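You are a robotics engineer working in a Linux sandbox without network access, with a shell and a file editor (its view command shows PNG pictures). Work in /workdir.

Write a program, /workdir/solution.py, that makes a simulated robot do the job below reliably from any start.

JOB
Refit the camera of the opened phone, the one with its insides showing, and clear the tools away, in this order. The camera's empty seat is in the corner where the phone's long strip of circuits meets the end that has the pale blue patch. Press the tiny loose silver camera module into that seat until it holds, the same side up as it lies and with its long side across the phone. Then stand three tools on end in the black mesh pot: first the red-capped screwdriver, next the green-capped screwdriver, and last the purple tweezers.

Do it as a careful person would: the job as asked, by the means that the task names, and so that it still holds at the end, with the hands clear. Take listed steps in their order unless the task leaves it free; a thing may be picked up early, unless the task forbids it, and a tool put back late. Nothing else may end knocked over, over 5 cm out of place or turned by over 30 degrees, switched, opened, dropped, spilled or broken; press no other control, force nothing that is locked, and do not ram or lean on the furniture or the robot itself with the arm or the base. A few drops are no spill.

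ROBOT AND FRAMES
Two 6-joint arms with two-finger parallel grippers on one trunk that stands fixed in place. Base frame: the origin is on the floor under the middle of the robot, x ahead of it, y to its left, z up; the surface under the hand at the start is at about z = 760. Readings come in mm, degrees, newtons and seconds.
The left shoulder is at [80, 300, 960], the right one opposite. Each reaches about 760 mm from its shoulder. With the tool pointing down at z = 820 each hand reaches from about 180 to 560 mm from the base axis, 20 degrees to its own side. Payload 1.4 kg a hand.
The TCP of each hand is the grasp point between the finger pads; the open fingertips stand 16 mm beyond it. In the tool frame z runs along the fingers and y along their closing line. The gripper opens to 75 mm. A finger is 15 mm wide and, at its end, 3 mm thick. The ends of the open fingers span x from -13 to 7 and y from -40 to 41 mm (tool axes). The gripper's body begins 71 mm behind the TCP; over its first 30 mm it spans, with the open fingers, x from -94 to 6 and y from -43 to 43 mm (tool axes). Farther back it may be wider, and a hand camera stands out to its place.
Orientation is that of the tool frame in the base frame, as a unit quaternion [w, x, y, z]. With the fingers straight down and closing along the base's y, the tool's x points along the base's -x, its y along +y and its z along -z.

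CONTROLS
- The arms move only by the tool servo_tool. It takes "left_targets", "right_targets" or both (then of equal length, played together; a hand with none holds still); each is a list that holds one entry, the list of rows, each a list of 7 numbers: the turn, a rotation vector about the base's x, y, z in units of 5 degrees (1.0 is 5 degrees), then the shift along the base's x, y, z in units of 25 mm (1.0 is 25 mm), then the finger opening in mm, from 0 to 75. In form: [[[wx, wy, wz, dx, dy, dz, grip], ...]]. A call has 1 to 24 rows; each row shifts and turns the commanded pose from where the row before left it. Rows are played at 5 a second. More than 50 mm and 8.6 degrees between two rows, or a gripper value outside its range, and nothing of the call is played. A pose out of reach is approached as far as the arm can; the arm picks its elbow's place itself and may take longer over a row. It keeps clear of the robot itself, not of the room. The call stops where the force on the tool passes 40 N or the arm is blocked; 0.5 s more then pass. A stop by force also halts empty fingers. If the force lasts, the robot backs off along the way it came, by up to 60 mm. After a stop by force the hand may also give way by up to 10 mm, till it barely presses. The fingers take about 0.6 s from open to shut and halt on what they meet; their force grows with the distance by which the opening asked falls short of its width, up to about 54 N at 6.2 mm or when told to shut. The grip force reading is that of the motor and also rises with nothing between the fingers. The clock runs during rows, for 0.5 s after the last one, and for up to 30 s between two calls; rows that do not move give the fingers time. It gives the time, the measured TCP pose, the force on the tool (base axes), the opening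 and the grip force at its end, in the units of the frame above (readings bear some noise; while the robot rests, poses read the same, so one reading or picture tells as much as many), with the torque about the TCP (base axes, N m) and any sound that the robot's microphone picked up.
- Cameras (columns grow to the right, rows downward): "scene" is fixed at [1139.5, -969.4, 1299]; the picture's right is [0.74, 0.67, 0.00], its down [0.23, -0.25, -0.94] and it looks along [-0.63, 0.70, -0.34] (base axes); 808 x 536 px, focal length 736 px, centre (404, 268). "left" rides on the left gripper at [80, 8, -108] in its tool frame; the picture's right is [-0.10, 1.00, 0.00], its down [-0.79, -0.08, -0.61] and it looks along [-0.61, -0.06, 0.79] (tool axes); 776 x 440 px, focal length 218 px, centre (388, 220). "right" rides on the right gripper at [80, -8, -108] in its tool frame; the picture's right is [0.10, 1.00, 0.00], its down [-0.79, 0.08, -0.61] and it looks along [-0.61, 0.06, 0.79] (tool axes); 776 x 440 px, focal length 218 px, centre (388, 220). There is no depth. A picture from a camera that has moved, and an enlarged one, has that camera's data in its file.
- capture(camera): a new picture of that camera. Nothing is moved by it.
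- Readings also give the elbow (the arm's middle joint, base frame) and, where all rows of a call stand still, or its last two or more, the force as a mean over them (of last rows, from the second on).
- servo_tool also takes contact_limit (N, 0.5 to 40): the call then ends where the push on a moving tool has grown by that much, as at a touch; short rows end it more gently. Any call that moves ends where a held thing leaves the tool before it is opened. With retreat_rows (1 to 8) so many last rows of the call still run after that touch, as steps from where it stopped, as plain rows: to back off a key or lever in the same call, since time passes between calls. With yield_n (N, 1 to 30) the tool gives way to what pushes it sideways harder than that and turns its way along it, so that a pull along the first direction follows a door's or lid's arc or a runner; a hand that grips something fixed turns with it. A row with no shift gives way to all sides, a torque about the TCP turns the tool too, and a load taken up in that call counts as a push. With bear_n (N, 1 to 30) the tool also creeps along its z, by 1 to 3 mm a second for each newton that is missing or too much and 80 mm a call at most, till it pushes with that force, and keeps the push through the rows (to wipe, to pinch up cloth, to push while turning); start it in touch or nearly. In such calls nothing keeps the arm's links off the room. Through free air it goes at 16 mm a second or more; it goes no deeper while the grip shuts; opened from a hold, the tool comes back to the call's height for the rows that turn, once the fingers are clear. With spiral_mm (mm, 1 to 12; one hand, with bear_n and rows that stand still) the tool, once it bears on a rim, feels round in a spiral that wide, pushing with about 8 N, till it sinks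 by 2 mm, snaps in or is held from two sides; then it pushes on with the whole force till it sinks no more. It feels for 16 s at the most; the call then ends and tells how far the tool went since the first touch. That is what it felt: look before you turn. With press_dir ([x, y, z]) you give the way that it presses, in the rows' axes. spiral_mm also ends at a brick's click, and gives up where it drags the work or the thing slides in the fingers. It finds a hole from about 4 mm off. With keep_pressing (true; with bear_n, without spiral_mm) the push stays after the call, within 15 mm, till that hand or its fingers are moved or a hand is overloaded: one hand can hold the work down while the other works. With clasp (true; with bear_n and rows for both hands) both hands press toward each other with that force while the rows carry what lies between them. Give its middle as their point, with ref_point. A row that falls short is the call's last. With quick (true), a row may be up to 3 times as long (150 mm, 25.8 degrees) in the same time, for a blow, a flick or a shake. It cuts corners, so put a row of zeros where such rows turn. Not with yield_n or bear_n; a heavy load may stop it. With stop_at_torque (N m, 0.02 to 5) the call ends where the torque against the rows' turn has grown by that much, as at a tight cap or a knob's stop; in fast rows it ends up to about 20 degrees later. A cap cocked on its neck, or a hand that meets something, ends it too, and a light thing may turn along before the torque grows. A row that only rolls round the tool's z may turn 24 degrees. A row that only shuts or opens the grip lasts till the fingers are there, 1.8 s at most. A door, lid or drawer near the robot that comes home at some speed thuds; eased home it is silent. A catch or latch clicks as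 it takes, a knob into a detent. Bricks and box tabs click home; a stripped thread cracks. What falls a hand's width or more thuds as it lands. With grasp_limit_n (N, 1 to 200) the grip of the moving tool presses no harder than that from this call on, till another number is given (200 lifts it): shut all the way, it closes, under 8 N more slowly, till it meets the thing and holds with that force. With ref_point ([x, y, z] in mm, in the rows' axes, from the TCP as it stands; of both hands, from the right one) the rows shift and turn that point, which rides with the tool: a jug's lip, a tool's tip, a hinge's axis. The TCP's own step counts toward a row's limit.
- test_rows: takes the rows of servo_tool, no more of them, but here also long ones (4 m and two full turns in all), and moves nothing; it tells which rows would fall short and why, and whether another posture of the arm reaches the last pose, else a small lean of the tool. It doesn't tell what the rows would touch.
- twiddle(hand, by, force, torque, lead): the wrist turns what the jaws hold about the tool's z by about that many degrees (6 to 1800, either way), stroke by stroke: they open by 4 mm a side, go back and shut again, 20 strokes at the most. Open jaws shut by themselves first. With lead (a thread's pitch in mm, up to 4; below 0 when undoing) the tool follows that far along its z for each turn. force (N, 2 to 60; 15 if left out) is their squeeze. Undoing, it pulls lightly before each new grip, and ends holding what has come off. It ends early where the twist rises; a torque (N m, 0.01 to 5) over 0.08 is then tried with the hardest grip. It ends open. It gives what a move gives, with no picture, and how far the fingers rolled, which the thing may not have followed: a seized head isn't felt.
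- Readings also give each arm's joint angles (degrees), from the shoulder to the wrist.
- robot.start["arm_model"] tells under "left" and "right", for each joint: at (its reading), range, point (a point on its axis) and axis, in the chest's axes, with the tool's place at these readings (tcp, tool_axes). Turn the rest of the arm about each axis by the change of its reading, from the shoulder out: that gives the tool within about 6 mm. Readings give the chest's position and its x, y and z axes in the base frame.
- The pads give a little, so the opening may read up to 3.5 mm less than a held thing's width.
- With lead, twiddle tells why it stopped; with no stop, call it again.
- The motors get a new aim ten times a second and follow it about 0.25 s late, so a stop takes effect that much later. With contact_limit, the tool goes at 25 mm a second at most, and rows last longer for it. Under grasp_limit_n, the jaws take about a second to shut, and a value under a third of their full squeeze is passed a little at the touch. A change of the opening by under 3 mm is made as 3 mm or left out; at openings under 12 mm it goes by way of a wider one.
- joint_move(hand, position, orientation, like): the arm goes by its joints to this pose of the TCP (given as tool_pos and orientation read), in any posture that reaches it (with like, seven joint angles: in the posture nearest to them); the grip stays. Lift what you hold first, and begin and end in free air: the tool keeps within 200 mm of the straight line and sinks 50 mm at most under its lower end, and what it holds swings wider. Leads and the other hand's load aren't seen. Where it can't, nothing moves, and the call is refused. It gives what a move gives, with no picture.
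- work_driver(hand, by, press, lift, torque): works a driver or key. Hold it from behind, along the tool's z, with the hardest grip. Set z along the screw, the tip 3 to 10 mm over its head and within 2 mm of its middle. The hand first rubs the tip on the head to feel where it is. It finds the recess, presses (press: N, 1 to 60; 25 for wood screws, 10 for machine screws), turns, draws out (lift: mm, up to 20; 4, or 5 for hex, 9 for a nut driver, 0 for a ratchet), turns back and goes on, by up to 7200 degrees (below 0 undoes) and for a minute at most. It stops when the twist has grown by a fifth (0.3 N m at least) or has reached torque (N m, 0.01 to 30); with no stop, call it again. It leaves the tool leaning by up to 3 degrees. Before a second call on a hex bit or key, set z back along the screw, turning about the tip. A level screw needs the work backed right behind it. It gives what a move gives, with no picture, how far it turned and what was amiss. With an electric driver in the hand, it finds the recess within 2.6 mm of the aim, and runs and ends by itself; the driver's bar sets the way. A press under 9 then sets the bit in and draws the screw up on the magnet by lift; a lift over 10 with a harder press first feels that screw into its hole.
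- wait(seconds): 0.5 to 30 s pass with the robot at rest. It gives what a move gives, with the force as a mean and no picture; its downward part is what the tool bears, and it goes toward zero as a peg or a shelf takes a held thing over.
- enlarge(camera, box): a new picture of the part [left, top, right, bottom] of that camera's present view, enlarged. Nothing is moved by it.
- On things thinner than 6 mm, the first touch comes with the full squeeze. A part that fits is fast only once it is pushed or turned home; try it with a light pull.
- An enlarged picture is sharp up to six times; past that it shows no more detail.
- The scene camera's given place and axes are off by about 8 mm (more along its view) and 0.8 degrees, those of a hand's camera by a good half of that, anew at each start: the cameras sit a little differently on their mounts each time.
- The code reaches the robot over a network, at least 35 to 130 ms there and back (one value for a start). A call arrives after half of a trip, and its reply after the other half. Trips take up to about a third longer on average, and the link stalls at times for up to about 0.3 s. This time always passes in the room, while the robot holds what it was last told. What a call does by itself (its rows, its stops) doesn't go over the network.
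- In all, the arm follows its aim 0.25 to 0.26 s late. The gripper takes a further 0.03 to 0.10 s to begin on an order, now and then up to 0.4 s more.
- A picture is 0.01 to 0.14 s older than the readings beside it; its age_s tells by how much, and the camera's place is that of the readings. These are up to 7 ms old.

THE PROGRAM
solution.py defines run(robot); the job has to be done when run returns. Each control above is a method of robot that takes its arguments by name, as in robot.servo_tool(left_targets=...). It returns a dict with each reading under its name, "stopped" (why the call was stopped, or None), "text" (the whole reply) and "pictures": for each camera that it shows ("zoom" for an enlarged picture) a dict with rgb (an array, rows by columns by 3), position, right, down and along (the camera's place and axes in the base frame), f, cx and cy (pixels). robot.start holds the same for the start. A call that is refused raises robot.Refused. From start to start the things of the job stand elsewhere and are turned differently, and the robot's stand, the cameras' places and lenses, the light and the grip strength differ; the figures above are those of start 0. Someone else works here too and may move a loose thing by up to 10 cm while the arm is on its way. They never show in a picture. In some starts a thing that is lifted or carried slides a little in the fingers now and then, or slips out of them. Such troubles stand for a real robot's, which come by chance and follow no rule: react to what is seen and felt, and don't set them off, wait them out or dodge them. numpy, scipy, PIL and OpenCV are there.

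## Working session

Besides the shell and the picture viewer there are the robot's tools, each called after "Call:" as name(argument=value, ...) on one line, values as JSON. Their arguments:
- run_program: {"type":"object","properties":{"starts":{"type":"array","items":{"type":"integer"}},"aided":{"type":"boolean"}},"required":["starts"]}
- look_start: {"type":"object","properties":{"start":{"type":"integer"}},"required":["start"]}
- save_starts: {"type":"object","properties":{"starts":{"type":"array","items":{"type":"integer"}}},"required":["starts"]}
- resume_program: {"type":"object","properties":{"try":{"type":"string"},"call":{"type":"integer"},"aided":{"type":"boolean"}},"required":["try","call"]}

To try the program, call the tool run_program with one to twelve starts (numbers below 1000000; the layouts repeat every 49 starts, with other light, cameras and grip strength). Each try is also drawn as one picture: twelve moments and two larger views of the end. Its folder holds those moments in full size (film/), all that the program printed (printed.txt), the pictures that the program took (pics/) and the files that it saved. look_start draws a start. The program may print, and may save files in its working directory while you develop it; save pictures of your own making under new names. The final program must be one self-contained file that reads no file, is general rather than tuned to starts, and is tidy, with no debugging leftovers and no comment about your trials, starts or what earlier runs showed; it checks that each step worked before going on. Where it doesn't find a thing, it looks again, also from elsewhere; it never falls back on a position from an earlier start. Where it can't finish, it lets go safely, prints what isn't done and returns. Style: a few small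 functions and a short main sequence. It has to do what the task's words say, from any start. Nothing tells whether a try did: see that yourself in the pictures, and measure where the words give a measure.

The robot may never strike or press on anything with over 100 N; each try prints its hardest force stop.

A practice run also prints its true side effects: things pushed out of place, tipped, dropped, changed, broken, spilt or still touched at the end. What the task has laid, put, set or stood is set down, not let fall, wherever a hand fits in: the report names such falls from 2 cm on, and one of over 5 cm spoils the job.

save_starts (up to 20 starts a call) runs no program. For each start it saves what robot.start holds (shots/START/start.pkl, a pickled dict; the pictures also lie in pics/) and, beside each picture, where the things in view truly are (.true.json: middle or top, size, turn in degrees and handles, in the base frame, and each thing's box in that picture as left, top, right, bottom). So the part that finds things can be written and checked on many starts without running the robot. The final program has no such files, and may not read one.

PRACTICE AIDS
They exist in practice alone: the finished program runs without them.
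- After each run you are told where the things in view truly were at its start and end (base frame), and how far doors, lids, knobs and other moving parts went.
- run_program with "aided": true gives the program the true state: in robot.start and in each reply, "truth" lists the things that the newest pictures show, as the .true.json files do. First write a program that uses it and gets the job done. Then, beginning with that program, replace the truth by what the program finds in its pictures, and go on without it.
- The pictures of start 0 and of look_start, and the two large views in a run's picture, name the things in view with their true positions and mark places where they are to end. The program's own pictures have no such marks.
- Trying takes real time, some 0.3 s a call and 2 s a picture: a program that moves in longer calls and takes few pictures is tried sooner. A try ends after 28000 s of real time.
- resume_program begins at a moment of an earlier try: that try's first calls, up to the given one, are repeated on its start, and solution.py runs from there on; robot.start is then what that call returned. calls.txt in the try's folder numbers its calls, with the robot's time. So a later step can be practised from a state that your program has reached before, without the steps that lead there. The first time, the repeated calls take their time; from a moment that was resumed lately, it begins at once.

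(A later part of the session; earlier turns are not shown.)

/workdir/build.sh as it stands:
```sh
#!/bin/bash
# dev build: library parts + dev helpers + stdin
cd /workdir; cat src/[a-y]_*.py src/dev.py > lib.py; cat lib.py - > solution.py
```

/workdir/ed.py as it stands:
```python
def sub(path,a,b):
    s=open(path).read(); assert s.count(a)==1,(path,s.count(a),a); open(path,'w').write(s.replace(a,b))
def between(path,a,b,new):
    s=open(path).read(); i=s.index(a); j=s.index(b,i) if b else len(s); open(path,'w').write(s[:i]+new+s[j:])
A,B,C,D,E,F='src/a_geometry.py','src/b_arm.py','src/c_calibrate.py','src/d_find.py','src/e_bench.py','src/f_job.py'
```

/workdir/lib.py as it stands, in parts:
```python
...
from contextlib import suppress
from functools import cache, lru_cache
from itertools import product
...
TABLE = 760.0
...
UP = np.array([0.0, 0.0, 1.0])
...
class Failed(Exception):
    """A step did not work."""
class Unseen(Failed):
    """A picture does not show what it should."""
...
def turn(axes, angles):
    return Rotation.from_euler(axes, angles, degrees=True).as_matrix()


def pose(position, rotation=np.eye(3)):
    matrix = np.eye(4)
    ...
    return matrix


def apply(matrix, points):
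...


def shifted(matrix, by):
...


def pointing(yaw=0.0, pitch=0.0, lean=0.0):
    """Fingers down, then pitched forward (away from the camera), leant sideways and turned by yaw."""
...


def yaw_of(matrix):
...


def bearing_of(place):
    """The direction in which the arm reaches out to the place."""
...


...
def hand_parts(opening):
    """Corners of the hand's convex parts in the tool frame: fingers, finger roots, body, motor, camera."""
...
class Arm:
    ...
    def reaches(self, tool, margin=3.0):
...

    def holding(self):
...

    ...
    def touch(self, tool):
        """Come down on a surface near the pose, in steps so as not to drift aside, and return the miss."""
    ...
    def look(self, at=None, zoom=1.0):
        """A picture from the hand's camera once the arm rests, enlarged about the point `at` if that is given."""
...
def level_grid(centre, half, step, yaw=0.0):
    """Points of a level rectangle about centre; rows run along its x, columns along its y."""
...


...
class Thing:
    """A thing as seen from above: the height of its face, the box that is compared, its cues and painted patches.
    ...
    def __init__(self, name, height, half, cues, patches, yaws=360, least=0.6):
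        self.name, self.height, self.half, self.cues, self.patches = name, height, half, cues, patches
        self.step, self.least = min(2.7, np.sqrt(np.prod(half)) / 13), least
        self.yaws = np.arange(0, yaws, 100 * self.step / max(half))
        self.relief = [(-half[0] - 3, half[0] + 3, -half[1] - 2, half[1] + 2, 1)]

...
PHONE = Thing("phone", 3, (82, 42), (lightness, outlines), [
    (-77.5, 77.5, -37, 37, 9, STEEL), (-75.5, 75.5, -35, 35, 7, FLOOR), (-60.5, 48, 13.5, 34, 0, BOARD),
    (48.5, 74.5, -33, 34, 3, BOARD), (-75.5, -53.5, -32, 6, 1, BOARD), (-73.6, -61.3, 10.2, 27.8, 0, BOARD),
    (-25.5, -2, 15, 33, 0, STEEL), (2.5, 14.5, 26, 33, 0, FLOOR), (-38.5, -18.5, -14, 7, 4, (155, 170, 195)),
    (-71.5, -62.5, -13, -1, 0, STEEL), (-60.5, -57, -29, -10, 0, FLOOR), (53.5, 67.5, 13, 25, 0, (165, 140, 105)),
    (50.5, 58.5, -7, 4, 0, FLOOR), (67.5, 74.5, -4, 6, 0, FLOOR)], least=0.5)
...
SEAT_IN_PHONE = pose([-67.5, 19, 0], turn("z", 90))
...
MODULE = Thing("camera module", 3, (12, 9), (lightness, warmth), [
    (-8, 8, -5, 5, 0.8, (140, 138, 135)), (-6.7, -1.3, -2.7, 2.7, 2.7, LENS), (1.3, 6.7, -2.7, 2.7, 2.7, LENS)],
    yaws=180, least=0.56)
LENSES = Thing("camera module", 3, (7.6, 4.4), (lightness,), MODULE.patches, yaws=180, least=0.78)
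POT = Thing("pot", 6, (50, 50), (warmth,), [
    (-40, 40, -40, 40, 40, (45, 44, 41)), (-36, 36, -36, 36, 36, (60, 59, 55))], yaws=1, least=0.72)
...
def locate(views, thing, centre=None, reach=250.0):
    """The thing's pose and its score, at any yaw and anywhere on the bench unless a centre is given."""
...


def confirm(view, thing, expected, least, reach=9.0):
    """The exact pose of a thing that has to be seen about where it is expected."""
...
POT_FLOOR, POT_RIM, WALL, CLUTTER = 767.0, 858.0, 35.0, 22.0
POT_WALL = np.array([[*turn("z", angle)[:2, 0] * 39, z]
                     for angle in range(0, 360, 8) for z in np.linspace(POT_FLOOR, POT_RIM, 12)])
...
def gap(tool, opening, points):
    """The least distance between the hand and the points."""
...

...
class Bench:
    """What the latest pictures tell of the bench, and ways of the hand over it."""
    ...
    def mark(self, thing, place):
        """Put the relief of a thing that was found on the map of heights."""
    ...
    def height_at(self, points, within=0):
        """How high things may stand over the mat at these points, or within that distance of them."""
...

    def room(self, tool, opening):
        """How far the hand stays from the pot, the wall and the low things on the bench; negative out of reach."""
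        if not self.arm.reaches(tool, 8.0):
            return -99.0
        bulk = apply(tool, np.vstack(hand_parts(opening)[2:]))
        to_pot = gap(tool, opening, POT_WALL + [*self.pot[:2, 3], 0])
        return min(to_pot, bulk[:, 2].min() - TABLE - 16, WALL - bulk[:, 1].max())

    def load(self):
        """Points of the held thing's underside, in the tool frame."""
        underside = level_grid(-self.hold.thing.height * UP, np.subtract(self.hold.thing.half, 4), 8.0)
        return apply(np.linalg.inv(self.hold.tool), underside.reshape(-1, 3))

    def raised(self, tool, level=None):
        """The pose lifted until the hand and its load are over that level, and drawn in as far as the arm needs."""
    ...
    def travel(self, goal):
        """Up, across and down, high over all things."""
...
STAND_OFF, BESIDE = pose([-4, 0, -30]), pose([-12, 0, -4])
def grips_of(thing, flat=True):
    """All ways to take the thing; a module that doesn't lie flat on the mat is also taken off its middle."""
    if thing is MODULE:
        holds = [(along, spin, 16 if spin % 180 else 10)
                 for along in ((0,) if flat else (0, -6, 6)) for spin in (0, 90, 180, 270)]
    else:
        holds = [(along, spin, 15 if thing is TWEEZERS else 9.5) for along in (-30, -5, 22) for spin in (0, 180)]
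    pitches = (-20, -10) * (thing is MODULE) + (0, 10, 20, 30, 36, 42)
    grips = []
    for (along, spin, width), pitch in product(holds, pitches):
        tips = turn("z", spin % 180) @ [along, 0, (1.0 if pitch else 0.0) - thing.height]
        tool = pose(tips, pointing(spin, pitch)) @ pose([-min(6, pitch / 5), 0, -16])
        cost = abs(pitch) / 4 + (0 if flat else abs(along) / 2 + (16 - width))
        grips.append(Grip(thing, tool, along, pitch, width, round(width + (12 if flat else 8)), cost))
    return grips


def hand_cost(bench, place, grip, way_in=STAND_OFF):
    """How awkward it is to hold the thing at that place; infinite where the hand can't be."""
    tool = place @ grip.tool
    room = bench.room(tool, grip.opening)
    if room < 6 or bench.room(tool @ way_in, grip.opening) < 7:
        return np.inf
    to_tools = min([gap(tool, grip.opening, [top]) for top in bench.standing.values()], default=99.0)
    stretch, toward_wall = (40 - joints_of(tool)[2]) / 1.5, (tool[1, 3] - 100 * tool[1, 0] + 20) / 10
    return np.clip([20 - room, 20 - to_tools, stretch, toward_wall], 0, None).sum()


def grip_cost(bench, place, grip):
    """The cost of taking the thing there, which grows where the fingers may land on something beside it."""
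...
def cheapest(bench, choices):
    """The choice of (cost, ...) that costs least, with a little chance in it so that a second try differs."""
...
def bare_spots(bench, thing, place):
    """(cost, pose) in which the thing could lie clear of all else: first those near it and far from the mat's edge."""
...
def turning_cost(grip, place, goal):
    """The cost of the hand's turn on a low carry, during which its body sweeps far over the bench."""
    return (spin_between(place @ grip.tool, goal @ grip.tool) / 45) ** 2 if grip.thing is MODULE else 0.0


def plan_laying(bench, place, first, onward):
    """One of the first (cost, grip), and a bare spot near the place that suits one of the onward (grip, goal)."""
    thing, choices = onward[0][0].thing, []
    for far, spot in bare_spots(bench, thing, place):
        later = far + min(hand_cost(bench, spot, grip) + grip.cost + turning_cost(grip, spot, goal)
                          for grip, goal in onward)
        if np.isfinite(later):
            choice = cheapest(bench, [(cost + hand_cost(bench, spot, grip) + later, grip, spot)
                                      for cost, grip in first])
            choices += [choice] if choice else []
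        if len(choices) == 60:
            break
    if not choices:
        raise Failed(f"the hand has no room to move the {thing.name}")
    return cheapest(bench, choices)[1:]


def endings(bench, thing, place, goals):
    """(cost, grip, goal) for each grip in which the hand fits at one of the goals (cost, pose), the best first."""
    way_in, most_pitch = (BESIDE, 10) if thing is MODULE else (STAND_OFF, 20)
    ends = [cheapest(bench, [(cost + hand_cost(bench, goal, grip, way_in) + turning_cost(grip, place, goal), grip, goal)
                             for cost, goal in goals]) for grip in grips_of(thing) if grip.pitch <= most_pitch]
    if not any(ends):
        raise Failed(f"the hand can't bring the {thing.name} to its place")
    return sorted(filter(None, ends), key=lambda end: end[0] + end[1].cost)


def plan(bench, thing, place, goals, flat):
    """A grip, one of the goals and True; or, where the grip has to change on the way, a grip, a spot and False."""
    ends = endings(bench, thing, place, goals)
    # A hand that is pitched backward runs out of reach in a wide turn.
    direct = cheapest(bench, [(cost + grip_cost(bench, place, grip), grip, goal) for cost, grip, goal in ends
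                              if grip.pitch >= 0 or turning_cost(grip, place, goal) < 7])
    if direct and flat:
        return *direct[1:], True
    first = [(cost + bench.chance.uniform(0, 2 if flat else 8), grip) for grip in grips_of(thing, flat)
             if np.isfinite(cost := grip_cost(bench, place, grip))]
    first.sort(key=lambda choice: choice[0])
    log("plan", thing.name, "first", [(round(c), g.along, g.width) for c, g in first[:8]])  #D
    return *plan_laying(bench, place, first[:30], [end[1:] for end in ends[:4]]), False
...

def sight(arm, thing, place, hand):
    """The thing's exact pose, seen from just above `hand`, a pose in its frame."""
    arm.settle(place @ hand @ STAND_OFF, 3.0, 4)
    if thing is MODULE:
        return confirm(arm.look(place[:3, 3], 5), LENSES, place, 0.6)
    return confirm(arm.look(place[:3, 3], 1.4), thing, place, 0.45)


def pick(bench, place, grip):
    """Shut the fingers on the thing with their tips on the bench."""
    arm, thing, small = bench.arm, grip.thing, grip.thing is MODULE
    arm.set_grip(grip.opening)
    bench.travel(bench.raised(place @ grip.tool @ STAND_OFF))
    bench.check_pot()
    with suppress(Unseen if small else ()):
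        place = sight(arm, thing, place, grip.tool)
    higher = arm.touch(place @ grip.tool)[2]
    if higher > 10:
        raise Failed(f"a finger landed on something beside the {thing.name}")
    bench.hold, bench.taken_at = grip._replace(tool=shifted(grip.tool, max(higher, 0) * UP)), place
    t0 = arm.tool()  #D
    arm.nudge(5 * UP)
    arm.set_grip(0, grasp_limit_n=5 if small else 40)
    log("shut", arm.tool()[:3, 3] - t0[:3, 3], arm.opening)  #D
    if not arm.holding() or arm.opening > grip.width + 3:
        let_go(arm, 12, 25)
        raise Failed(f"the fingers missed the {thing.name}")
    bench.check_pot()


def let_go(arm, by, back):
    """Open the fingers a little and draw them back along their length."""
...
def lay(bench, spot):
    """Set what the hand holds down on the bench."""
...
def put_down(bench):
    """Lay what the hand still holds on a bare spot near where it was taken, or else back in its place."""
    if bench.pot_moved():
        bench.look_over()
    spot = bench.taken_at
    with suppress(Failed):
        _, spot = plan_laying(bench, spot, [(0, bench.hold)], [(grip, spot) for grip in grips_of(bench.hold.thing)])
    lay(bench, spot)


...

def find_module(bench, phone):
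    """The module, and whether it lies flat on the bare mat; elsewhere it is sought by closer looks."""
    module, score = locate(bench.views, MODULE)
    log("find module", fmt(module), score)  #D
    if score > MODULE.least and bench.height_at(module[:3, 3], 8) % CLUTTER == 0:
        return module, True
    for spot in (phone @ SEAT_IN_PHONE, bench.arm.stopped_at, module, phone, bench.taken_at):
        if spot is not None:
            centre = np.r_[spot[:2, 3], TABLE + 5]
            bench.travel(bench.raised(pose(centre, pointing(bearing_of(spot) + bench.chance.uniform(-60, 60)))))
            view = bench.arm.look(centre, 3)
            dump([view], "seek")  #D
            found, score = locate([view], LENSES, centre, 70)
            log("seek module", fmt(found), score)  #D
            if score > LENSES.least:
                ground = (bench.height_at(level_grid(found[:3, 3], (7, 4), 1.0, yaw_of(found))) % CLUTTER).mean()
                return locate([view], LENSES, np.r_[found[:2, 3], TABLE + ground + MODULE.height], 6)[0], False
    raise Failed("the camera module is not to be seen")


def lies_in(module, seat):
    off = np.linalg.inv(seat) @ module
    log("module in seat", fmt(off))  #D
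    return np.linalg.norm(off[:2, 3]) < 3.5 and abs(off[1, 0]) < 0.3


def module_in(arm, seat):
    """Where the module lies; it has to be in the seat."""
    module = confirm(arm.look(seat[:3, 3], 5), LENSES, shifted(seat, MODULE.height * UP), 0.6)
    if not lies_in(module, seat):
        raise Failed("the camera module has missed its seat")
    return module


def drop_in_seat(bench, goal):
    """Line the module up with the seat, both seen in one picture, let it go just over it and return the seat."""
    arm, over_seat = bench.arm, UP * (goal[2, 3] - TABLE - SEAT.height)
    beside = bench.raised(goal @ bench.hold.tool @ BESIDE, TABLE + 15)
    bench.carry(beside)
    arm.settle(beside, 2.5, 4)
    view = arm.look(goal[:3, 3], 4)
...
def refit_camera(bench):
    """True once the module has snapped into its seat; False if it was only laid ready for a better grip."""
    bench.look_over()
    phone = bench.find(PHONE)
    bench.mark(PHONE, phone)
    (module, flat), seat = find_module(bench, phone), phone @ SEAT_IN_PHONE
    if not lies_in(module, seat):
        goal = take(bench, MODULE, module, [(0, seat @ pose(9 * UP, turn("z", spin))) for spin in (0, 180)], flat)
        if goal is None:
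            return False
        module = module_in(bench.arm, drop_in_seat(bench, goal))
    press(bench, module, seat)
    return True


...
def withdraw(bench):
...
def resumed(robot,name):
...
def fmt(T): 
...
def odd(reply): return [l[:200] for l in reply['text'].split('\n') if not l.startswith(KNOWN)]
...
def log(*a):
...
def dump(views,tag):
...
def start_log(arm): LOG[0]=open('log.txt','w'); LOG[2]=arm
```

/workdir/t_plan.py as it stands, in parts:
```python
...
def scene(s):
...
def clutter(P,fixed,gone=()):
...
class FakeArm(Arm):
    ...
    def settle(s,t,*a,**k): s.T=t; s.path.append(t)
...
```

```bash
cd /workdir && ls runs/032_start294 | head -30; sed -n 70,125p runs/032_start294/calls.txt | cut -c1-150; grep -v '   ' runs/032_start294/log.txt | head -60
```

```text
calls.txt
film
film.png
log.txt
pics
printed.txt
solution.py
v001_survey.pkl
v002_over.pkl
v003_scene.pkl
v004_scene.pkl
v005_confirm.pkl
v006_scene.pkl
v007_over.pkl
v008_scene.pkl
v009_seek.pkl
v010_seek.pkl
v011_seek.pkl
v012_seek.pkl
v013_seek.pkl
v014_over.pkl
v015_scene.pkl
v016_seek.pkl
v017_seek.pkl
v018_seek.pkl
v019_seek.pkl
v020_seek.pkl
v021_over.pkl
v022_scene.pkl
v023_seek.pkl
70 110.2 s servo_tool
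71 111.0 s servo_tool
72 111.8 s servo_tool
73 112.6 s servo_tool
74 114.5 s servo_tool
75 115.3 s servo_tool
76 117.3 s servo_tool
77 117.3 s capture
78 119.1 s servo_tool
79 120.1 s servo_tool
80 123.3 s servo_tool
81 124.3 s servo_tool
82 129.8 s servo_tool
83 131.4 s servo_tool
84 133.0 s wait
85 134.8 s servo_tool
86 138.6 s servo_tool
87 139.7 s wait
88 139.8 s capture
89 139.9 s capture
90 142.5 s servo_tool
91 143.6 s wait
92 144.7 s wait
93 144.8 s capture
94 147.0 s servo_tool
95 148.1 s wait
96 149.2 s wait
97 149.3 s capture
98 151.6 s servo_tool
99 152.7 s wait
100 152.8 s capture
101 156.0 s servo_tool
102 157.1 s wait
103 157.2 s capture
104 163.5 s servo_tool
105 164.6 s wait
106 165.7 s wait
107 165.8 s enlarge
108 167.2 s servo_tool
109 168.4 s wait
110 168.4 s enlarge
111 172.7 s servo_tool
112 173.8 s wait
113 173.8 s enlarge
114 177.1 s servo_tool
115 178.2 s wait
116 178.3 s enlarge
117 182.9 s servo_tool
118 184.0 s wait
119 184.1 s enlarge
120 188.4 s servo_tool
121 189.5 s wait
122 189.6 s capture
123 189.7 s capture
124 193.3 s servo_tool
125 194.4 s wait
68 dump 1 survey
90 dump 2 over
90 find pot [ 624.75 -193.82  766.  ] yaw 2.3 0.91
90 dump 3 scene
90 foot seen 1.0
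90 find phone [ 420.18 -158.85  763.  ] yaw 144.3 0.74
90 grip [-0. -0. 13.] yaw -90.0 (0, 0, 16, 28) goal [ 463.93 -213.65  772.  ] yaw -125.7 True
103 dump 4 scene
103 pot bared 0
107 confirm camera module [ 0.89 -0.57  0.  ] yaw 0.4 0.99
107 dump 5 confirm
114 touch [ 1.2  -0.24  0.46]
117 shut [ 1.98  0.5  -0.42] 16.0
117 dump 6 scene
117 pot bared 0
117 carry 38.0 [ 473.68 -220.65  791.46] yaw 144.3 lifts [12. 12. 12. -0. -0. -0. -0. -0. -0. -0. -0. -0. -0.]
133 TROUBLE stopped in row 3 (right hand): the held thing left the tool [] [ 474.24 -217.29  792.52] yaw 145.0 0.0
157 dump 7 over
157 find pot [ 624.08 -193.65  766.  ] yaw -1.0 0.89
157 dump 8 scene
157 foot seen 1.0
157 find phone [ 419.81 -158.81  763.  ] yaw 144.2 0.73
157 find module [ 325.19 -207.58  763.  ] yaw 92.2 0.49
166 dump 9 seek
166 seek module [ 477.06 -173.68  765.  ] yaw 55.2 0.57
168 dump 10 seek
168 seek module [ 477.46 -173.21  765.  ] yaw 55.4 0.59
174 dump 11 seek
178 dump 12 seek
178 seek module [ 413.55 -152.39  765.  ] yaw 139.6 0.61
184 dump 13 seek
184 seek module [ 582.78 -196.97  765.  ] yaw 93.2 0.57
184 TROUBLE the camera module is not to be seen [] [ 500.25 -176.72  889.84] yaw -123.1 0.0
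205 dump 14 over
205 dump 15 scene
205 foot seen 1.0
205 find phone [ 419.39 -158.43  763.  ] yaw 144.4 0.71
214 dump 16 seek
214 seek module [ 477.22 -173.12  765.  ] yaw 55.5 0.59
217 dump 17 seek
217 seek module [ 478.21 -172.46  765.  ] yaw 54.4 0.63
222 dump 18 seek
222 seek module [ 475.62 -302.03  765.  ] yaw 8.8 0.59
228 dump 19 seek
228 seek module [ 408.04 -147.33  765.  ] yaw 146.7 0.58
236 dump 20 seek
236 seek module [ 477.72 -172.28  765.  ] yaw 53.9 0.59
256 dump 21 over
256 find pot [ 595.67 -232.19  766.  ] yaw 26.2 0.83
256 dump 22 scene
256 foot seen 1.0
256 find phone [ 420.02 -158.66  763.  ] yaw 144.0 0.71
264 dump 23 seek
264 seek module [ 477.43 -173.59  765.  ] yaw 55.2 0.57
267 dump 24 seek
267 seek module [ 477.81 -172.96  765.  ] yaw 54.8 0.62
272 dump 25 seek
272 seek module [ 546.5  -325.07  765.  ] yaw 26.8 0.59
278 dump 26 seek
278 seek module [ 413.77 -151.77  765.  ] yaw 142.3 0.57
```

```bash
cd /workdir && cat show.py crop.py lg.sh sab.txt; ls runs | tail -20
```

```text
import sys,glob,pickle,os,cv2
from sheet import sheet
# python show.py COLS W RUN:n1,n2.k,tag ...   (dump numbers, optional .index)
cols,w=int(sys.argv[1]),int(sys.argv[2]); ims=[];names=[]
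for arg in sys.argv[3:]:
  r,_,ns=arg.partition(':'); run=glob.glob('runs/%s*'%r)[0]
  for a in ns.split(','):
    n,_,k=a.partition('.')
    fs=glob.glob('%s/v%03d_*.pkl'%(run,int(n))) if n.isdigit() else sorted(glob.glob('%s/v*_%s.pkl'%(run,n)))
    for f in fs:
        V=pickle.load(open(f,'rb'))['views']
        for i,v in enumerate(V):
            if k=='' or int(k)==i: ims.append(v['rgb'][...,::-1].copy()); names.append(run.split('start')[-1]+' '+os.path.basename(f)[:-4])
sheet(ims,cols,w,w*440//776,names=names)
# python crop.py RUN tag x,y,z half n cols : crops of the dumps about a point -> tmp/a.png
import sys,glob
from lib import *
from sheet import sheet
a=sys.argv; ims=[];names=[]; half,n,cols=float(a[1]),int(a[2]),int(a[3])
for spec in a[4:]:
  run,tag,p=spec.split(':'); p=np.array(eval(p),float)
  k=0
  for f in sorted(glob.glob('runs/%s/v*%s*.pkl'%(run,tag))):
    v=load_views(f)[1][0]; c=v.pixels(p); r=half*v.lens[0,0]/np.linalg.norm(v.camera()[:3,3]-p)
    if (c<0).any() or c[0]>776 or c[1]>440: continue
    ims.append(cv2.warpAffine(v.rgb[...,::-1].copy(),np.array([[130/r,0,130-c[0]*130/r],[0,130/r,130-c[1]*130/r]]),(260,260),flags=cv2.INTER_CUBIC)); names.append(run[-3:]+' '+f.split('/')[-1][:4]); k+=1
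    if k==n: break
sheet(ims,cols,260,260,names=names)
#!/bin/bash
# lg.sh RUN [from to] : compact log
grep -v -e "still moving" -e " plan " -e "in pot.* 0 $" -e "settle" -e "dump.*\(check\|gate\|held\|above\)" runs/$1*/log.txt | sed -e 's/np.float64//g; s/  */ /g; s/stopped in row \([0-9]*\) (right hand): the force on the tool changed[^[]*/CONTACT r\1 /; s/\[.stopped[^]]*\]//; s/-capped screwdriver//; s/; the commanded pose is now the measured one//' | awk -v a=${2:-0} -v b=${3:-99999} '$1>=a && $1<=b' | cut -c1-200
# practice drops about the seat, to try the recovery
RNG=np.random.default_rng(5); LEFT=[6]
_drop=drop_in_seat
def drop_in_seat(bench,goal):
    if not LEFT[0]: return _drop(bench,goal)
    LEFT[0]-=1
    for _ in range(100):
        r,a=RNG.uniform(4,24),RNG.uniform(0,360); g=shifted(goal,turn('z',a)@[r,0,0])@pose([0,0,0],turn('z',RNG.uniform(-50,50)))
        t=bench.raised(g@bench.hold.tool,TABLE+15)
        if bench.room(t,20)>7 and g[0,3]>330: break
    log('SABOTAGE',fmt(np.linalg.inv(goal)@g))
    bench.carry(t); bench.arm.settle(t,2.,4); bench.arm.stopped_at=t; let_go(bench.arm,6,36)
    dump([bench.arm.look(g[:3,3],5)],'sab')
    raise Failed('sab')
def run(robot):
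    global print
    bench = Bench(Arm(robot)); start_log(bench.arm); RNG.random(int(robot.start['pictures']['right']['rgb'].sum()%97))
    keep_trying(bench,learn_arm); _print=print; print=lambda *a,**k: _print(*a,**k) if k else None
    r=keep_trying(bench,refit_camera) or keep_trying(bench,refit_camera); _print(r,LEFT)
031_start260
031_start267
031_start268
031_start273
031_start284
031_start287
031_start289
031_start290
032_start248
032_start267
032_start290
032_start294
032_start295
032_start296
032_start299
032_start300
032_start301
032_start302
032_start303
032_start305
```

```bash
cd /workdir && python show.py 2 776 032_start294:9,10,11,16
```

```text
(no output)
```

View /workdir/tmp/a.png

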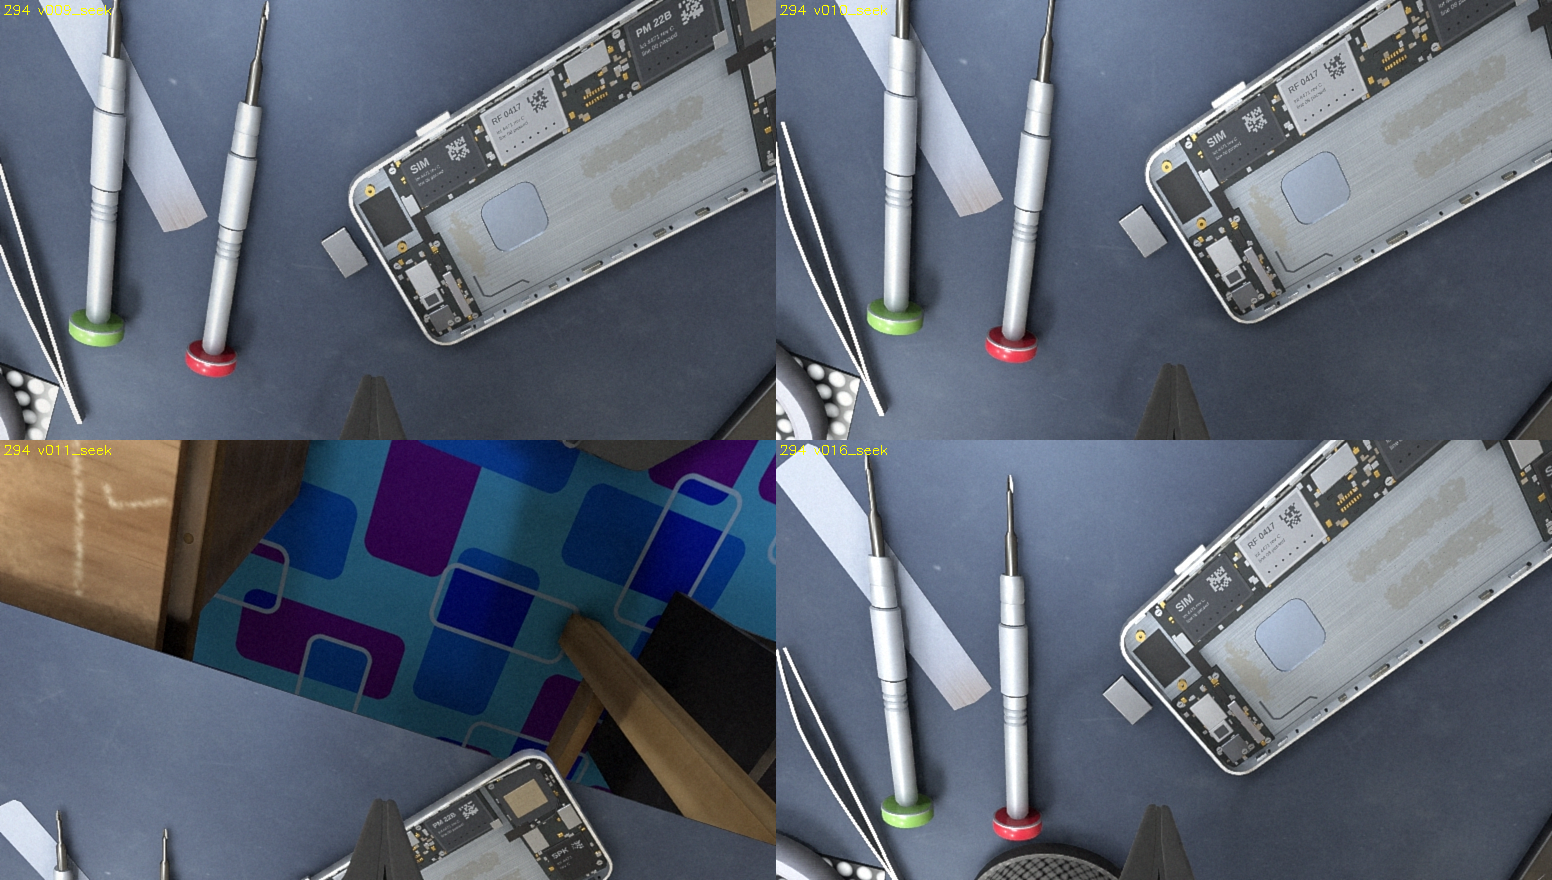

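```bash
cd /workdir && cp -r src tmp/src_v7b && python - <<'EOF'
from ed import *
sub(D,'''        self.step, self.least = min(2.7, np.sqrt(np.prod(half)) / 13), least
''','''        self.step, self.least, self.small = min(2.7, np.sqrt(np.prod(half)) / 13), least, max(half) < 20
''')
sub(D,'''POT = Thing("pot"''','''BACK = Thing("camera module", 3, (10, 7), (lightness, warmth), [(-8, 8, -5, 5, 0.3, (170, 170, 175))],
             yaws=180, least=0.86)
POT = Thing("pot"''')
sub(E,'''    if thing is MODULE:
        holds''','''    if thing.small:
        holds''')
sub(E,'''    pitches = (-20, -10) * (thing is MODULE) +''','''    pitches = (-20, -10) * thing.small +''')
sub(E,'''if grip.thing is MODULE else 0.0''','''if grip.thing.small else 0.0''')
between(E,'def plan_laying','def endings','''def regrip_cost(bench, onward, spot):
    """The cost of going on from the spot with the best of the onward (grip, goal)."""
    return min(hand_cost(bench, spot, grip) + grip.cost + turning_cost(grip, spot, goal) for grip, goal in onward)


def tipping_cost(bench, spot):
    """The cost of tipping the module over at the spot, which brings the hand's body down close to the mat."""
    tipped, under_body = spot @ TIPPED, apply(spot, level_grid([0, 100, 0], (48, 35), 4.0))
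    if bench.height_at(under_body).max() > 0 or not bench.arm.reaches(tipped, 8.0) or bench.room_beside(tipped, 28) < 15:
        return np.inf
    return hand_cost(bench, spot, TIPPING)


def first_grips(bench, thing, place, flat):
    """(cost, grip) of the best ways to take the thing where it lies."""
    first = [(cost + bench.chance.uniform(0, 2 if flat else 8), grip) for grip in grips_of(thing, flat)
             if np.isfinite(cost := grip_cost(bench, place, grip))]
    return sorted(first, key=lambda choice: choice[0])[:30]


def plan_laying(bench, thing, place, first, cost_after):
    """One of the first (cost, grip), and a bare spot near the place for which cost_after(spot) is low."""
    choices = []
    for far, spot in bare_spots(bench, thing, place):
        if np.isfinite(later := far + cost_after(spot)):
            choice = cheapest(bench, [(cost + hand_cost(bench, spot, grip) + later, grip, spot)
                                      for cost, grip in first])
            choices += [choice] if choice else []
        if len(choices) == 60:
            break
    if not choices:
        raise Failed(f"the hand has no room to move the {thing.name}")
    return cheapest(bench, choices)[1:]


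''')
between(E,'''    first = [(cost + bench.chance.uniform(0, 2 if flat else 8), grip) for grip in grips_of(thing, flat)
             if np.isfinite(cost := grip_cost(bench, place, grip))]
    first.sort(''',None,'''    onward = partial(regrip_cost, bench, [end[1:] for end in ends[:4]])
    return *plan_laying(bench, thing, place, first_grips(bench, thing, place, flat), onward), False
''')
sub(E,'''(BESIDE, 10) if thing is MODULE else''','''(BESIDE, 10) if thing.small else''')
between(E,'    def room(self','    def load','''    def room_beside(self, tool, opening):
        """How far the hand stays from the pot and the wall."""
        to_wall = WALL - apply(tool, np.vstack(hand_parts(opening)))[:, 1].max()
        return min(to_wall, gap(tool, opening, POT_WALL + [*self.pot[:2, 3], 0]))

    def room(self, tool, opening):
        """How far the hand stays from the pot, the wall and the low things on the bench; negative out of reach."""
        if not self.arm.reaches(tool, 8.0):
            return -99.0
        over_bench = apply(tool, np.vstack(hand_parts(opening)[2:]))[:, 2].min() - TABLE
        return min(self.room_beside(tool, opening), over_bench - 16)

''')
sub(E,'''def hand_cost(''','''# The module is tipped onto its long edge by taking it with the hand pitched forward and letting go pitched backward.
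TIPPING = next(grip for grip in grips_of(BACK) if grip.pitch == 42 and grip.width == 16)
TIPPED = pose([0, 0, -3], pointing(90, -35)) @ pose([8, 0, -16])


def hand_cost(''')
sub(A,'from functools import cache, lru_cache','from functools import cache, lru_cache, partial')
between(F,'def sight','def pick','''def sight(arm, thing, place, hand):
    """The thing's exact pose, seen from just above `hand`, a pose in its frame."""
    arm.settle(place @ hand @ STAND_OFF, 3.0, 4)
    if thing.small:
        return confirm(arm.look(place[:3, 3], 5), LENSES if thing is MODULE else thing, place, 0.6)
    return confirm(arm.look(place[:3, 3], 1.4), thing, place, 0.45)


''')
sub(F,'''    arm, thing, small = bench.arm, grip.thing, grip.thing is MODULE
''','''    arm, thing = bench.arm, grip.thing
''')
sub(F,'suppress(Unseen if small else ())','suppress(Unseen if thing.small else ())')
sub(F,'5 if small else 40','5 if thing.small else 40')
sub(F,'''    spot = bench.taken_at
    with suppress(Failed):
        _, spot = plan_laying(bench, spot, [(0, bench.hold)], [(grip, spot) for grip in grips_of(bench.hold.thing)])
''','''    thing, spot = bench.hold.thing, bench.taken_at
    onward = partial(regrip_cost, bench, [(grip, spot) for grip in grips_of(thing)])
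    with suppress(Failed):
        _, spot = plan_laying(bench, thing, spot, [(0, bench.hold)], onward)
''')
between(F,'def find_module','def lies_in','''def find_module(bench, phone):
    """MODULE or BACK for the side that is up, its pose, and whether it lies flat on the bare mat."""
    module, score = locate(bench.views, MODULE)
    log("find module", fmt(module), score)  #D
    if score > MODULE.least and bench.height_at(module[:3, 3], 8) % CLUTTER == 0:
        return MODULE, module, True
    for spot in (phone @ SEAT_IN_PHONE, bench.arm.stopped_at, module, phone, bench.taken_at):
        if spot is not None:
            with suppress(Unseen):
                return *seek_module(bench, spot), False
    raise Failed("the camera module is not to be seen")


def seek_module(bench, spot):
    """MODULE or BACK and its pose, from a closer look about the spot."""
    centre = np.r_[spot[:2, 3], TABLE + 5]
    bench.travel(bench.raised(pose(centre, pointing(bearing_of(spot) + bench.chance.uniform(-60, 60)))))
    view = bench.arm.look(centre, 3)
    dump([view], "seek")  #D
    for thing, face in ((MODULE, LENSES), (BACK, BACK)):
        found, score = locate([view], face, centre, 70)
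        ground = (bench.height_at(level_grid(found[:3, 3], (7, 4), 1.0, yaw_of(found))) % CLUTTER).mean()
        log("seek module", thing is BACK, fmt(found), score, ground)  #D
        if score > face.least:
            return thing, locate([view], face, np.r_[found[:2, 3], TABLE + ground + face.height], 6)[0]
    raise Unseen("the camera module is not there")


def turn_over(bench, module):
    """Lay a module that has fallen on its face on a bare spot, and tip it there until its lenses are seen."""
    arm, first = bench.arm, first_grips(bench, BACK, module, False)
    grip, spot = plan_laying(bench, BACK, module, first, partial(tipping_cost, bench))
    log("turn over", fmt(grip.tool), grip[2:-1], "at", fmt(spot))  #D
    pick(bench, module, grip)
    lay(bench, spot)
    for _ in range(6):
        pick(bench, spot, TIPPING)
        spot = bench.taken_at
        for tool in (arm.tool(), spot @ TIPPED):
            arm.settle(shifted(tool, 18 * UP), 4.0, 3)
        arm.touch(spot @ TIPPED)
        dump([arm.look(spot[:3, 3], 4)], "tipped")  #D
        let_go(arm, 10, 25)
        dump([arm.look(spot[:3, 3], 4)], "tipped")  #D
        if locate([arm.look(spot[:3, 3], 4)], LENSES, spot[:3, 3], 20)[1] > LENSES.least:
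            return


''')
sub(F,'''    (module, flat), seat = find_module(bench, phone), phone @ SEAT_IN_PHONE
''','''    (side, module, flat), seat = find_module(bench, phone), phone @ SEAT_IN_PHONE
    if side is BACK:
        bench.mark(BACK, module)
        turn_over(bench, module)
        return False
''')
EOF
cat > t_tip.py <<'EOF'
from t_plan import *
print(fmt(TIPPING.tool),TIPPING.tool[:3,2],fmt(TIPPED),TIPPED[:3,2])
for s in eval(sys.argv[1]):
    P,fixed=scene(s); a=FakeArm(); b=Bench(a); b.pot=P[POT]; t0=time.time()
    seat=P[PHONE]@SEAT_IN_PHONE; place=P[PHONE]@pose([-90,5,0],turn('z',85))
    b.heights=np.float32(CLUTTER*clutter({**P,MODULE:place},fixed)); b.mark(PHONE,P[PHONE]); b.mark(BACK,place)
    try:
        first=first_grips(b,BACK,place,False)
        g,spot=plan_laying(b,BACK,place,first,partial(tipping_cost,b))
        print(s,len(first),g[2:5],fmt(place),'->',fmt(spot),'%.0f'%tipping_cost(b,spot),'%.0fs'%(time.time()-t0),flush=True)
    except Failed as e: print(s,len(first),e,'%.0fs'%(time.time()-t0),flush=True)
EOF
./build.sh </dev/null; python t_tip.py "range(0,49,3)"
```

```text
[-0.   -6.25 13.91] yaw -90.0 [ 0.    0.67 -0.74] [-0.    2.62 14.7 ] yaw -90.0 [-0.   -0.57 -0.82]
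0 30 the hand has no room to move the camera module 1s
3 30 the hand has no room to move the camera module 1s
6 30 the hand has no room to move the camera module 1s
9 30 the hand has no room to move the camera module 1s
12 30 (0, 0, 16) [ 352.08 -289.28  763.  ] yaw -165.0 -> [ 415. -240.  763.] yaw -5.0 10 1s
15 30 (-6, 10, 16) [ 463.07 -190.43  763.  ] yaw -94.0 -> [ 490. -195.  763.] yaw 6.0 10 1s
18 30 the hand has no room to move the camera module 1s
21 30 (-6, 20, 16) [361.7  -56.39 763.  ] yaw -8.0 -> [ 445. -195.  763.] yaw -8.0 10 1s
24 30 (0, 0, 16) [ 288.98 -247.11  763.  ] yaw 166.0 -> [ 400. -195.  763.] yaw -14.0 10 2s
27 30 the hand has no room to move the camera module 1s
30 28 the hand has no room to move the camera module 1s
33 30 the hand has no room to move the camera module 1s
36 29 the hand has no room to move the camera module 1s
39 30 the hand has no room to move the camera module 1s
42 30 the hand has no room to move the camera module 1s
45 30 (0, 0, 16) [342.28 -87.07 763.  ] yaw 78.0 -> [ 340. -285.  763.] yaw -22.0 10 1s
48 30 (0, 10, 16) [ 439.45 -185.57  763.  ] yaw -120.0 -> [ 490. -195.  763.] yaw -0.0 10 1s
```

```bash
cd /workdir && cat > t_tip2.py <<'EOF'
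from t_plan import *
ims=[]
for s in eval(sys.argv[1]):
    P,fixed=scene(s); a=FakeArm(); b=Bench(a); b.pot=P[POT]
    place=P[PHONE]@pose([-90,5,0],turn('z',85))
    b.heights=np.float32(CLUTTER*clutter({**P,MODULE:place},fixed)); b.mark(PHONE,P[PHONE]); b.mark(BACK,place)
    R=[]
    for far,spot in bare_spots(b,BACK,place):
        t=spot@TIPPED; h=b.height_at(apply(spot, level_grid([0, 100, 0], (48, 35), 4.0))).max()
        R.append((h==0,h<8,a.reaches(t,8.),b.room_beside(t,28)>=15,np.isfinite(hand_cost(b,spot,TIPPING))))
    R=np.array(R); print(s,len(R),R.sum(0),'reach+room+cost',R[:,2:].all(1).sum(),'h<8',R[:,1:].all(1).sum(),'all',R.all(1).sum(),flush=True)
    ims.append(cv2.resize(np.uint8(np.sqrt(b.heights)*50),None,fx=1.3,fy=1.3,interpolation=0)[::-1,::-1])
cv2.imwrite('tmp/a.png',np.vstack([np.hstack(ims[i:i+4]) for i in range(0,len(ims),4)]))
EOF
python t_tip2.py "(0,3,6,9,18,27,30,33)"
```

```text
0 2088 [  63  353  604 1260  835] reach+room+cost 216 h<8 35 all 0
3 2202 [  10  278  564 1836 1031] reach+room+cost 205 h<8 35 all 0
6 2632 [  38  385  871 1940 1176] reach+room+cost 326 h<8 63 all 0
9 2638 [  47  345 1029 1837 1098] reach+room+cost 409 h<8 55 all 0
18 2596 [  41  358 1050 1682 1024] reach+room+cost 396 h<8 56 all 0
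27 3388 [ 131  426 1263 2288 1125] reach+room+cost 356 h<8 58 all 0
30 3350 [ 184  481 1310 1993  947] reach+room+cost 393 h<8 77 all 0
33 2634 [  69  466  752 1655 1097] reach+room+cost 208 h<8 63 all 0
```

View /workdir/tmp/a.png

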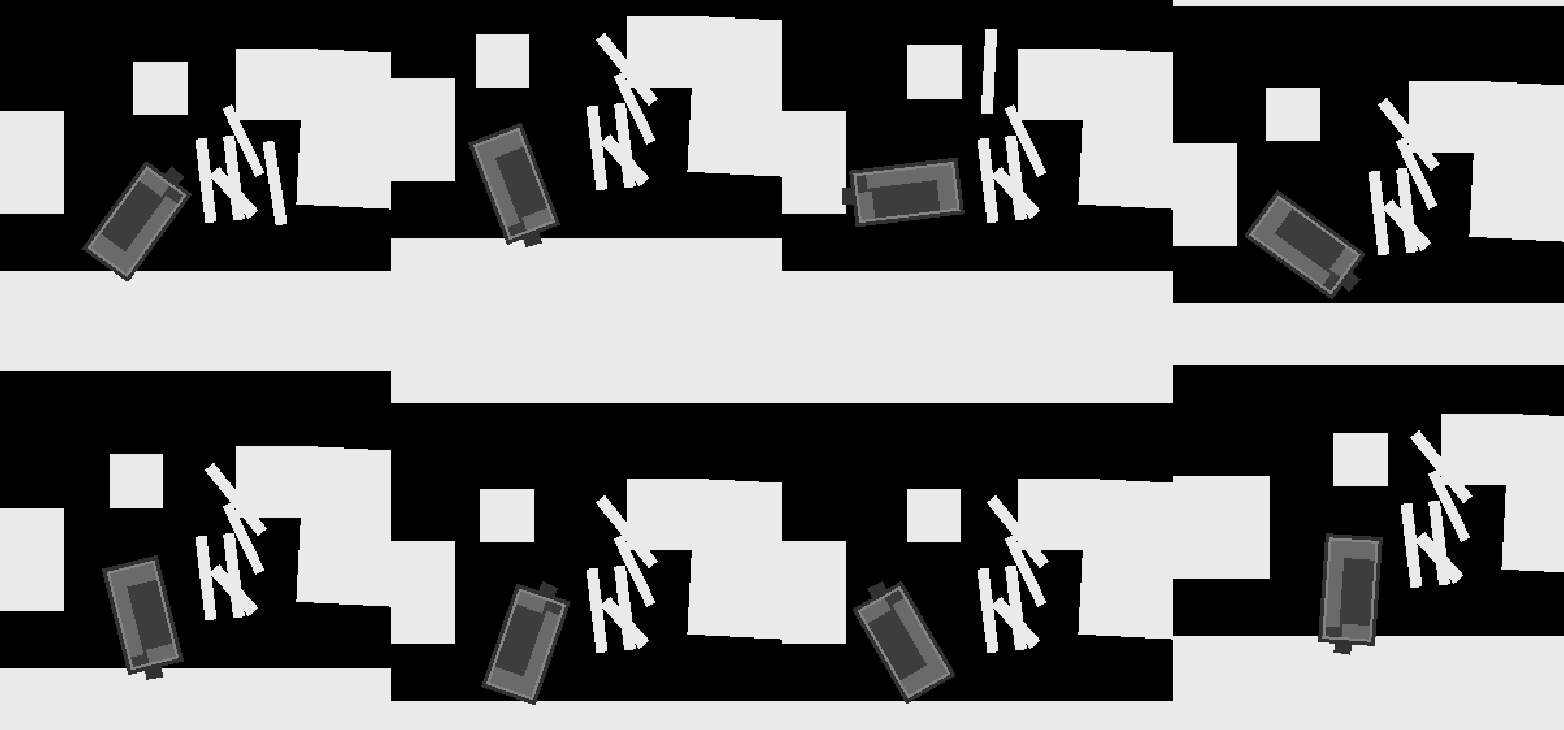

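```bash
cd /workdir && python - <<'EOF'
from ed import *
between(E,'def tipping_cost','def first_grips','''def tipping_cost(bench, spot):
    """The cost of tipping the module over at the spot, which brings the hand's body down close to the bench."""
    under_body = bench.height_at(apply(spot, level_grid([0, 100, 0], (48, 35), 4.0)))
    if under_body.max() > 7 or not bench.arm.reaches(spot @ TIPPED, 8.0) or bench.room_beside(spot @ TIPPED, 28) < 15:
        return np.inf
    return hand_cost(bench, spot, TIPPING) + 5 * under_body.mean()


''')
EOF
cat > tmp/res294.txt <<'EOF'
def run(robot):
    arm,V=resumed(robot,'/workdir/runs/032_start294/v002_over.pkl'); bench=Bench(arm); start_log(arm)
    arm.stopped_at=pose([474.24,-217.29,792.52])
    for k in range(4):
        try:
            if arm.holding(): put_down(bench)
            if refit_camera(bench): print('done'); break
        except Failed as e: print(e); log('TROUBLE',e,odd(arm.reply))
    withdraw(bench)
EOF
./build.sh <tmp/res294.txt; python t_tip.py "range(0,49,3)"
```

```text
[-0.   -6.25 13.91] yaw -90.0 [ 0.    0.67 -0.74] [-0.    2.62 14.7 ] yaw -90.0 [-0.   -0.57 -0.82]
0 30 (0, 0, 16) [ 488.87 -217.95  763.  ] yaw -131.0 -> [ 520. -210.  763.] yaw 9.0 11 2s
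3 30 (0, 0, 16) [ 391.19 -167.59  763.  ] yaw 106.0 -> [ 520. -210.  763.] yaw 6.0 24 2s
6 30 (-6, -20, 16) [457.99 -52.06 763.  ] yaw 2.0 -> [ 400. -255.  763.] yaw 2.0 13 3s
9 30 (0, -10, 16) [ 326.05 -222.87  763.  ] yaw 139.0 -> [ 475. -195.  763.] yaw -1.0 14 2s
12 30 (0, 0, 16) [ 352.08 -289.28  763.  ] yaw -165.0 -> [ 415. -240.  763.] yaw -5.0 10 2s
15 30 (-6, 10, 16) [ 463.07 -190.43  763.  ] yaw -94.0 -> [ 490. -195.  763.] yaw 6.0 10 3s
18 30 (0, -10, 16) [ 286.46 -186.92  763.  ] yaw 99.0 -> [ 475. -195.  763.] yaw -1.0 12 3s
21 30 (-6, 20, 16) [361.7  -56.39 763.  ] yaw -8.0 -> [ 445. -195.  763.] yaw -8.0 10 3s
24 30 (0, 0, 16) [ 288.98 -247.11  763.  ] yaw 166.0 -> [ 400. -195.  763.] yaw -14.0 10 3s
27 30 (0, 0, 16) [ 413.47 -192.03  763.  ] yaw -114.0 -> [ 430. -195.  763.] yaw 6.0 11 3s
30 28 (0, 0, 16) [413.44 -97.33 763.  ] yaw -65.0 -> [ 400. -210.  763.] yaw -25.0 13 3s
33 30 (0, 0, 16) [ 324.57 -211.73  763.  ] yaw 81.0 -> [ 460. -150.  763.] yaw -159.0 17 3s
36 29 (-6, 10, 16) [ 502.89 -183.77  763.  ] yaw -118.0 -> [ 505. -210.  763.] yaw 2.0 13 3s
39 30 (0, 36, 16) [ 462.07 -137.43  763.  ] yaw -94.0 -> [ 445. -210.  763.] yaw -14.0 15 2s
42 30 (-6, 20, 16) [407.14 -50.23 763.  ] yaw -7.0 -> [ 490. -195.  763.] yaw 13.0 15 3s
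45 30 (6, 0, 16) [342.28 -87.07 763.  ] yaw 78.0 -> [ 400. -210.  763.] yaw -2.0 23 2s
48 30 (0, 10, 16) [ 439.45 -185.57  763.  ] yaw -120.0 -> [ 490. -195.  763.] yaw -0.0 10 3s
```

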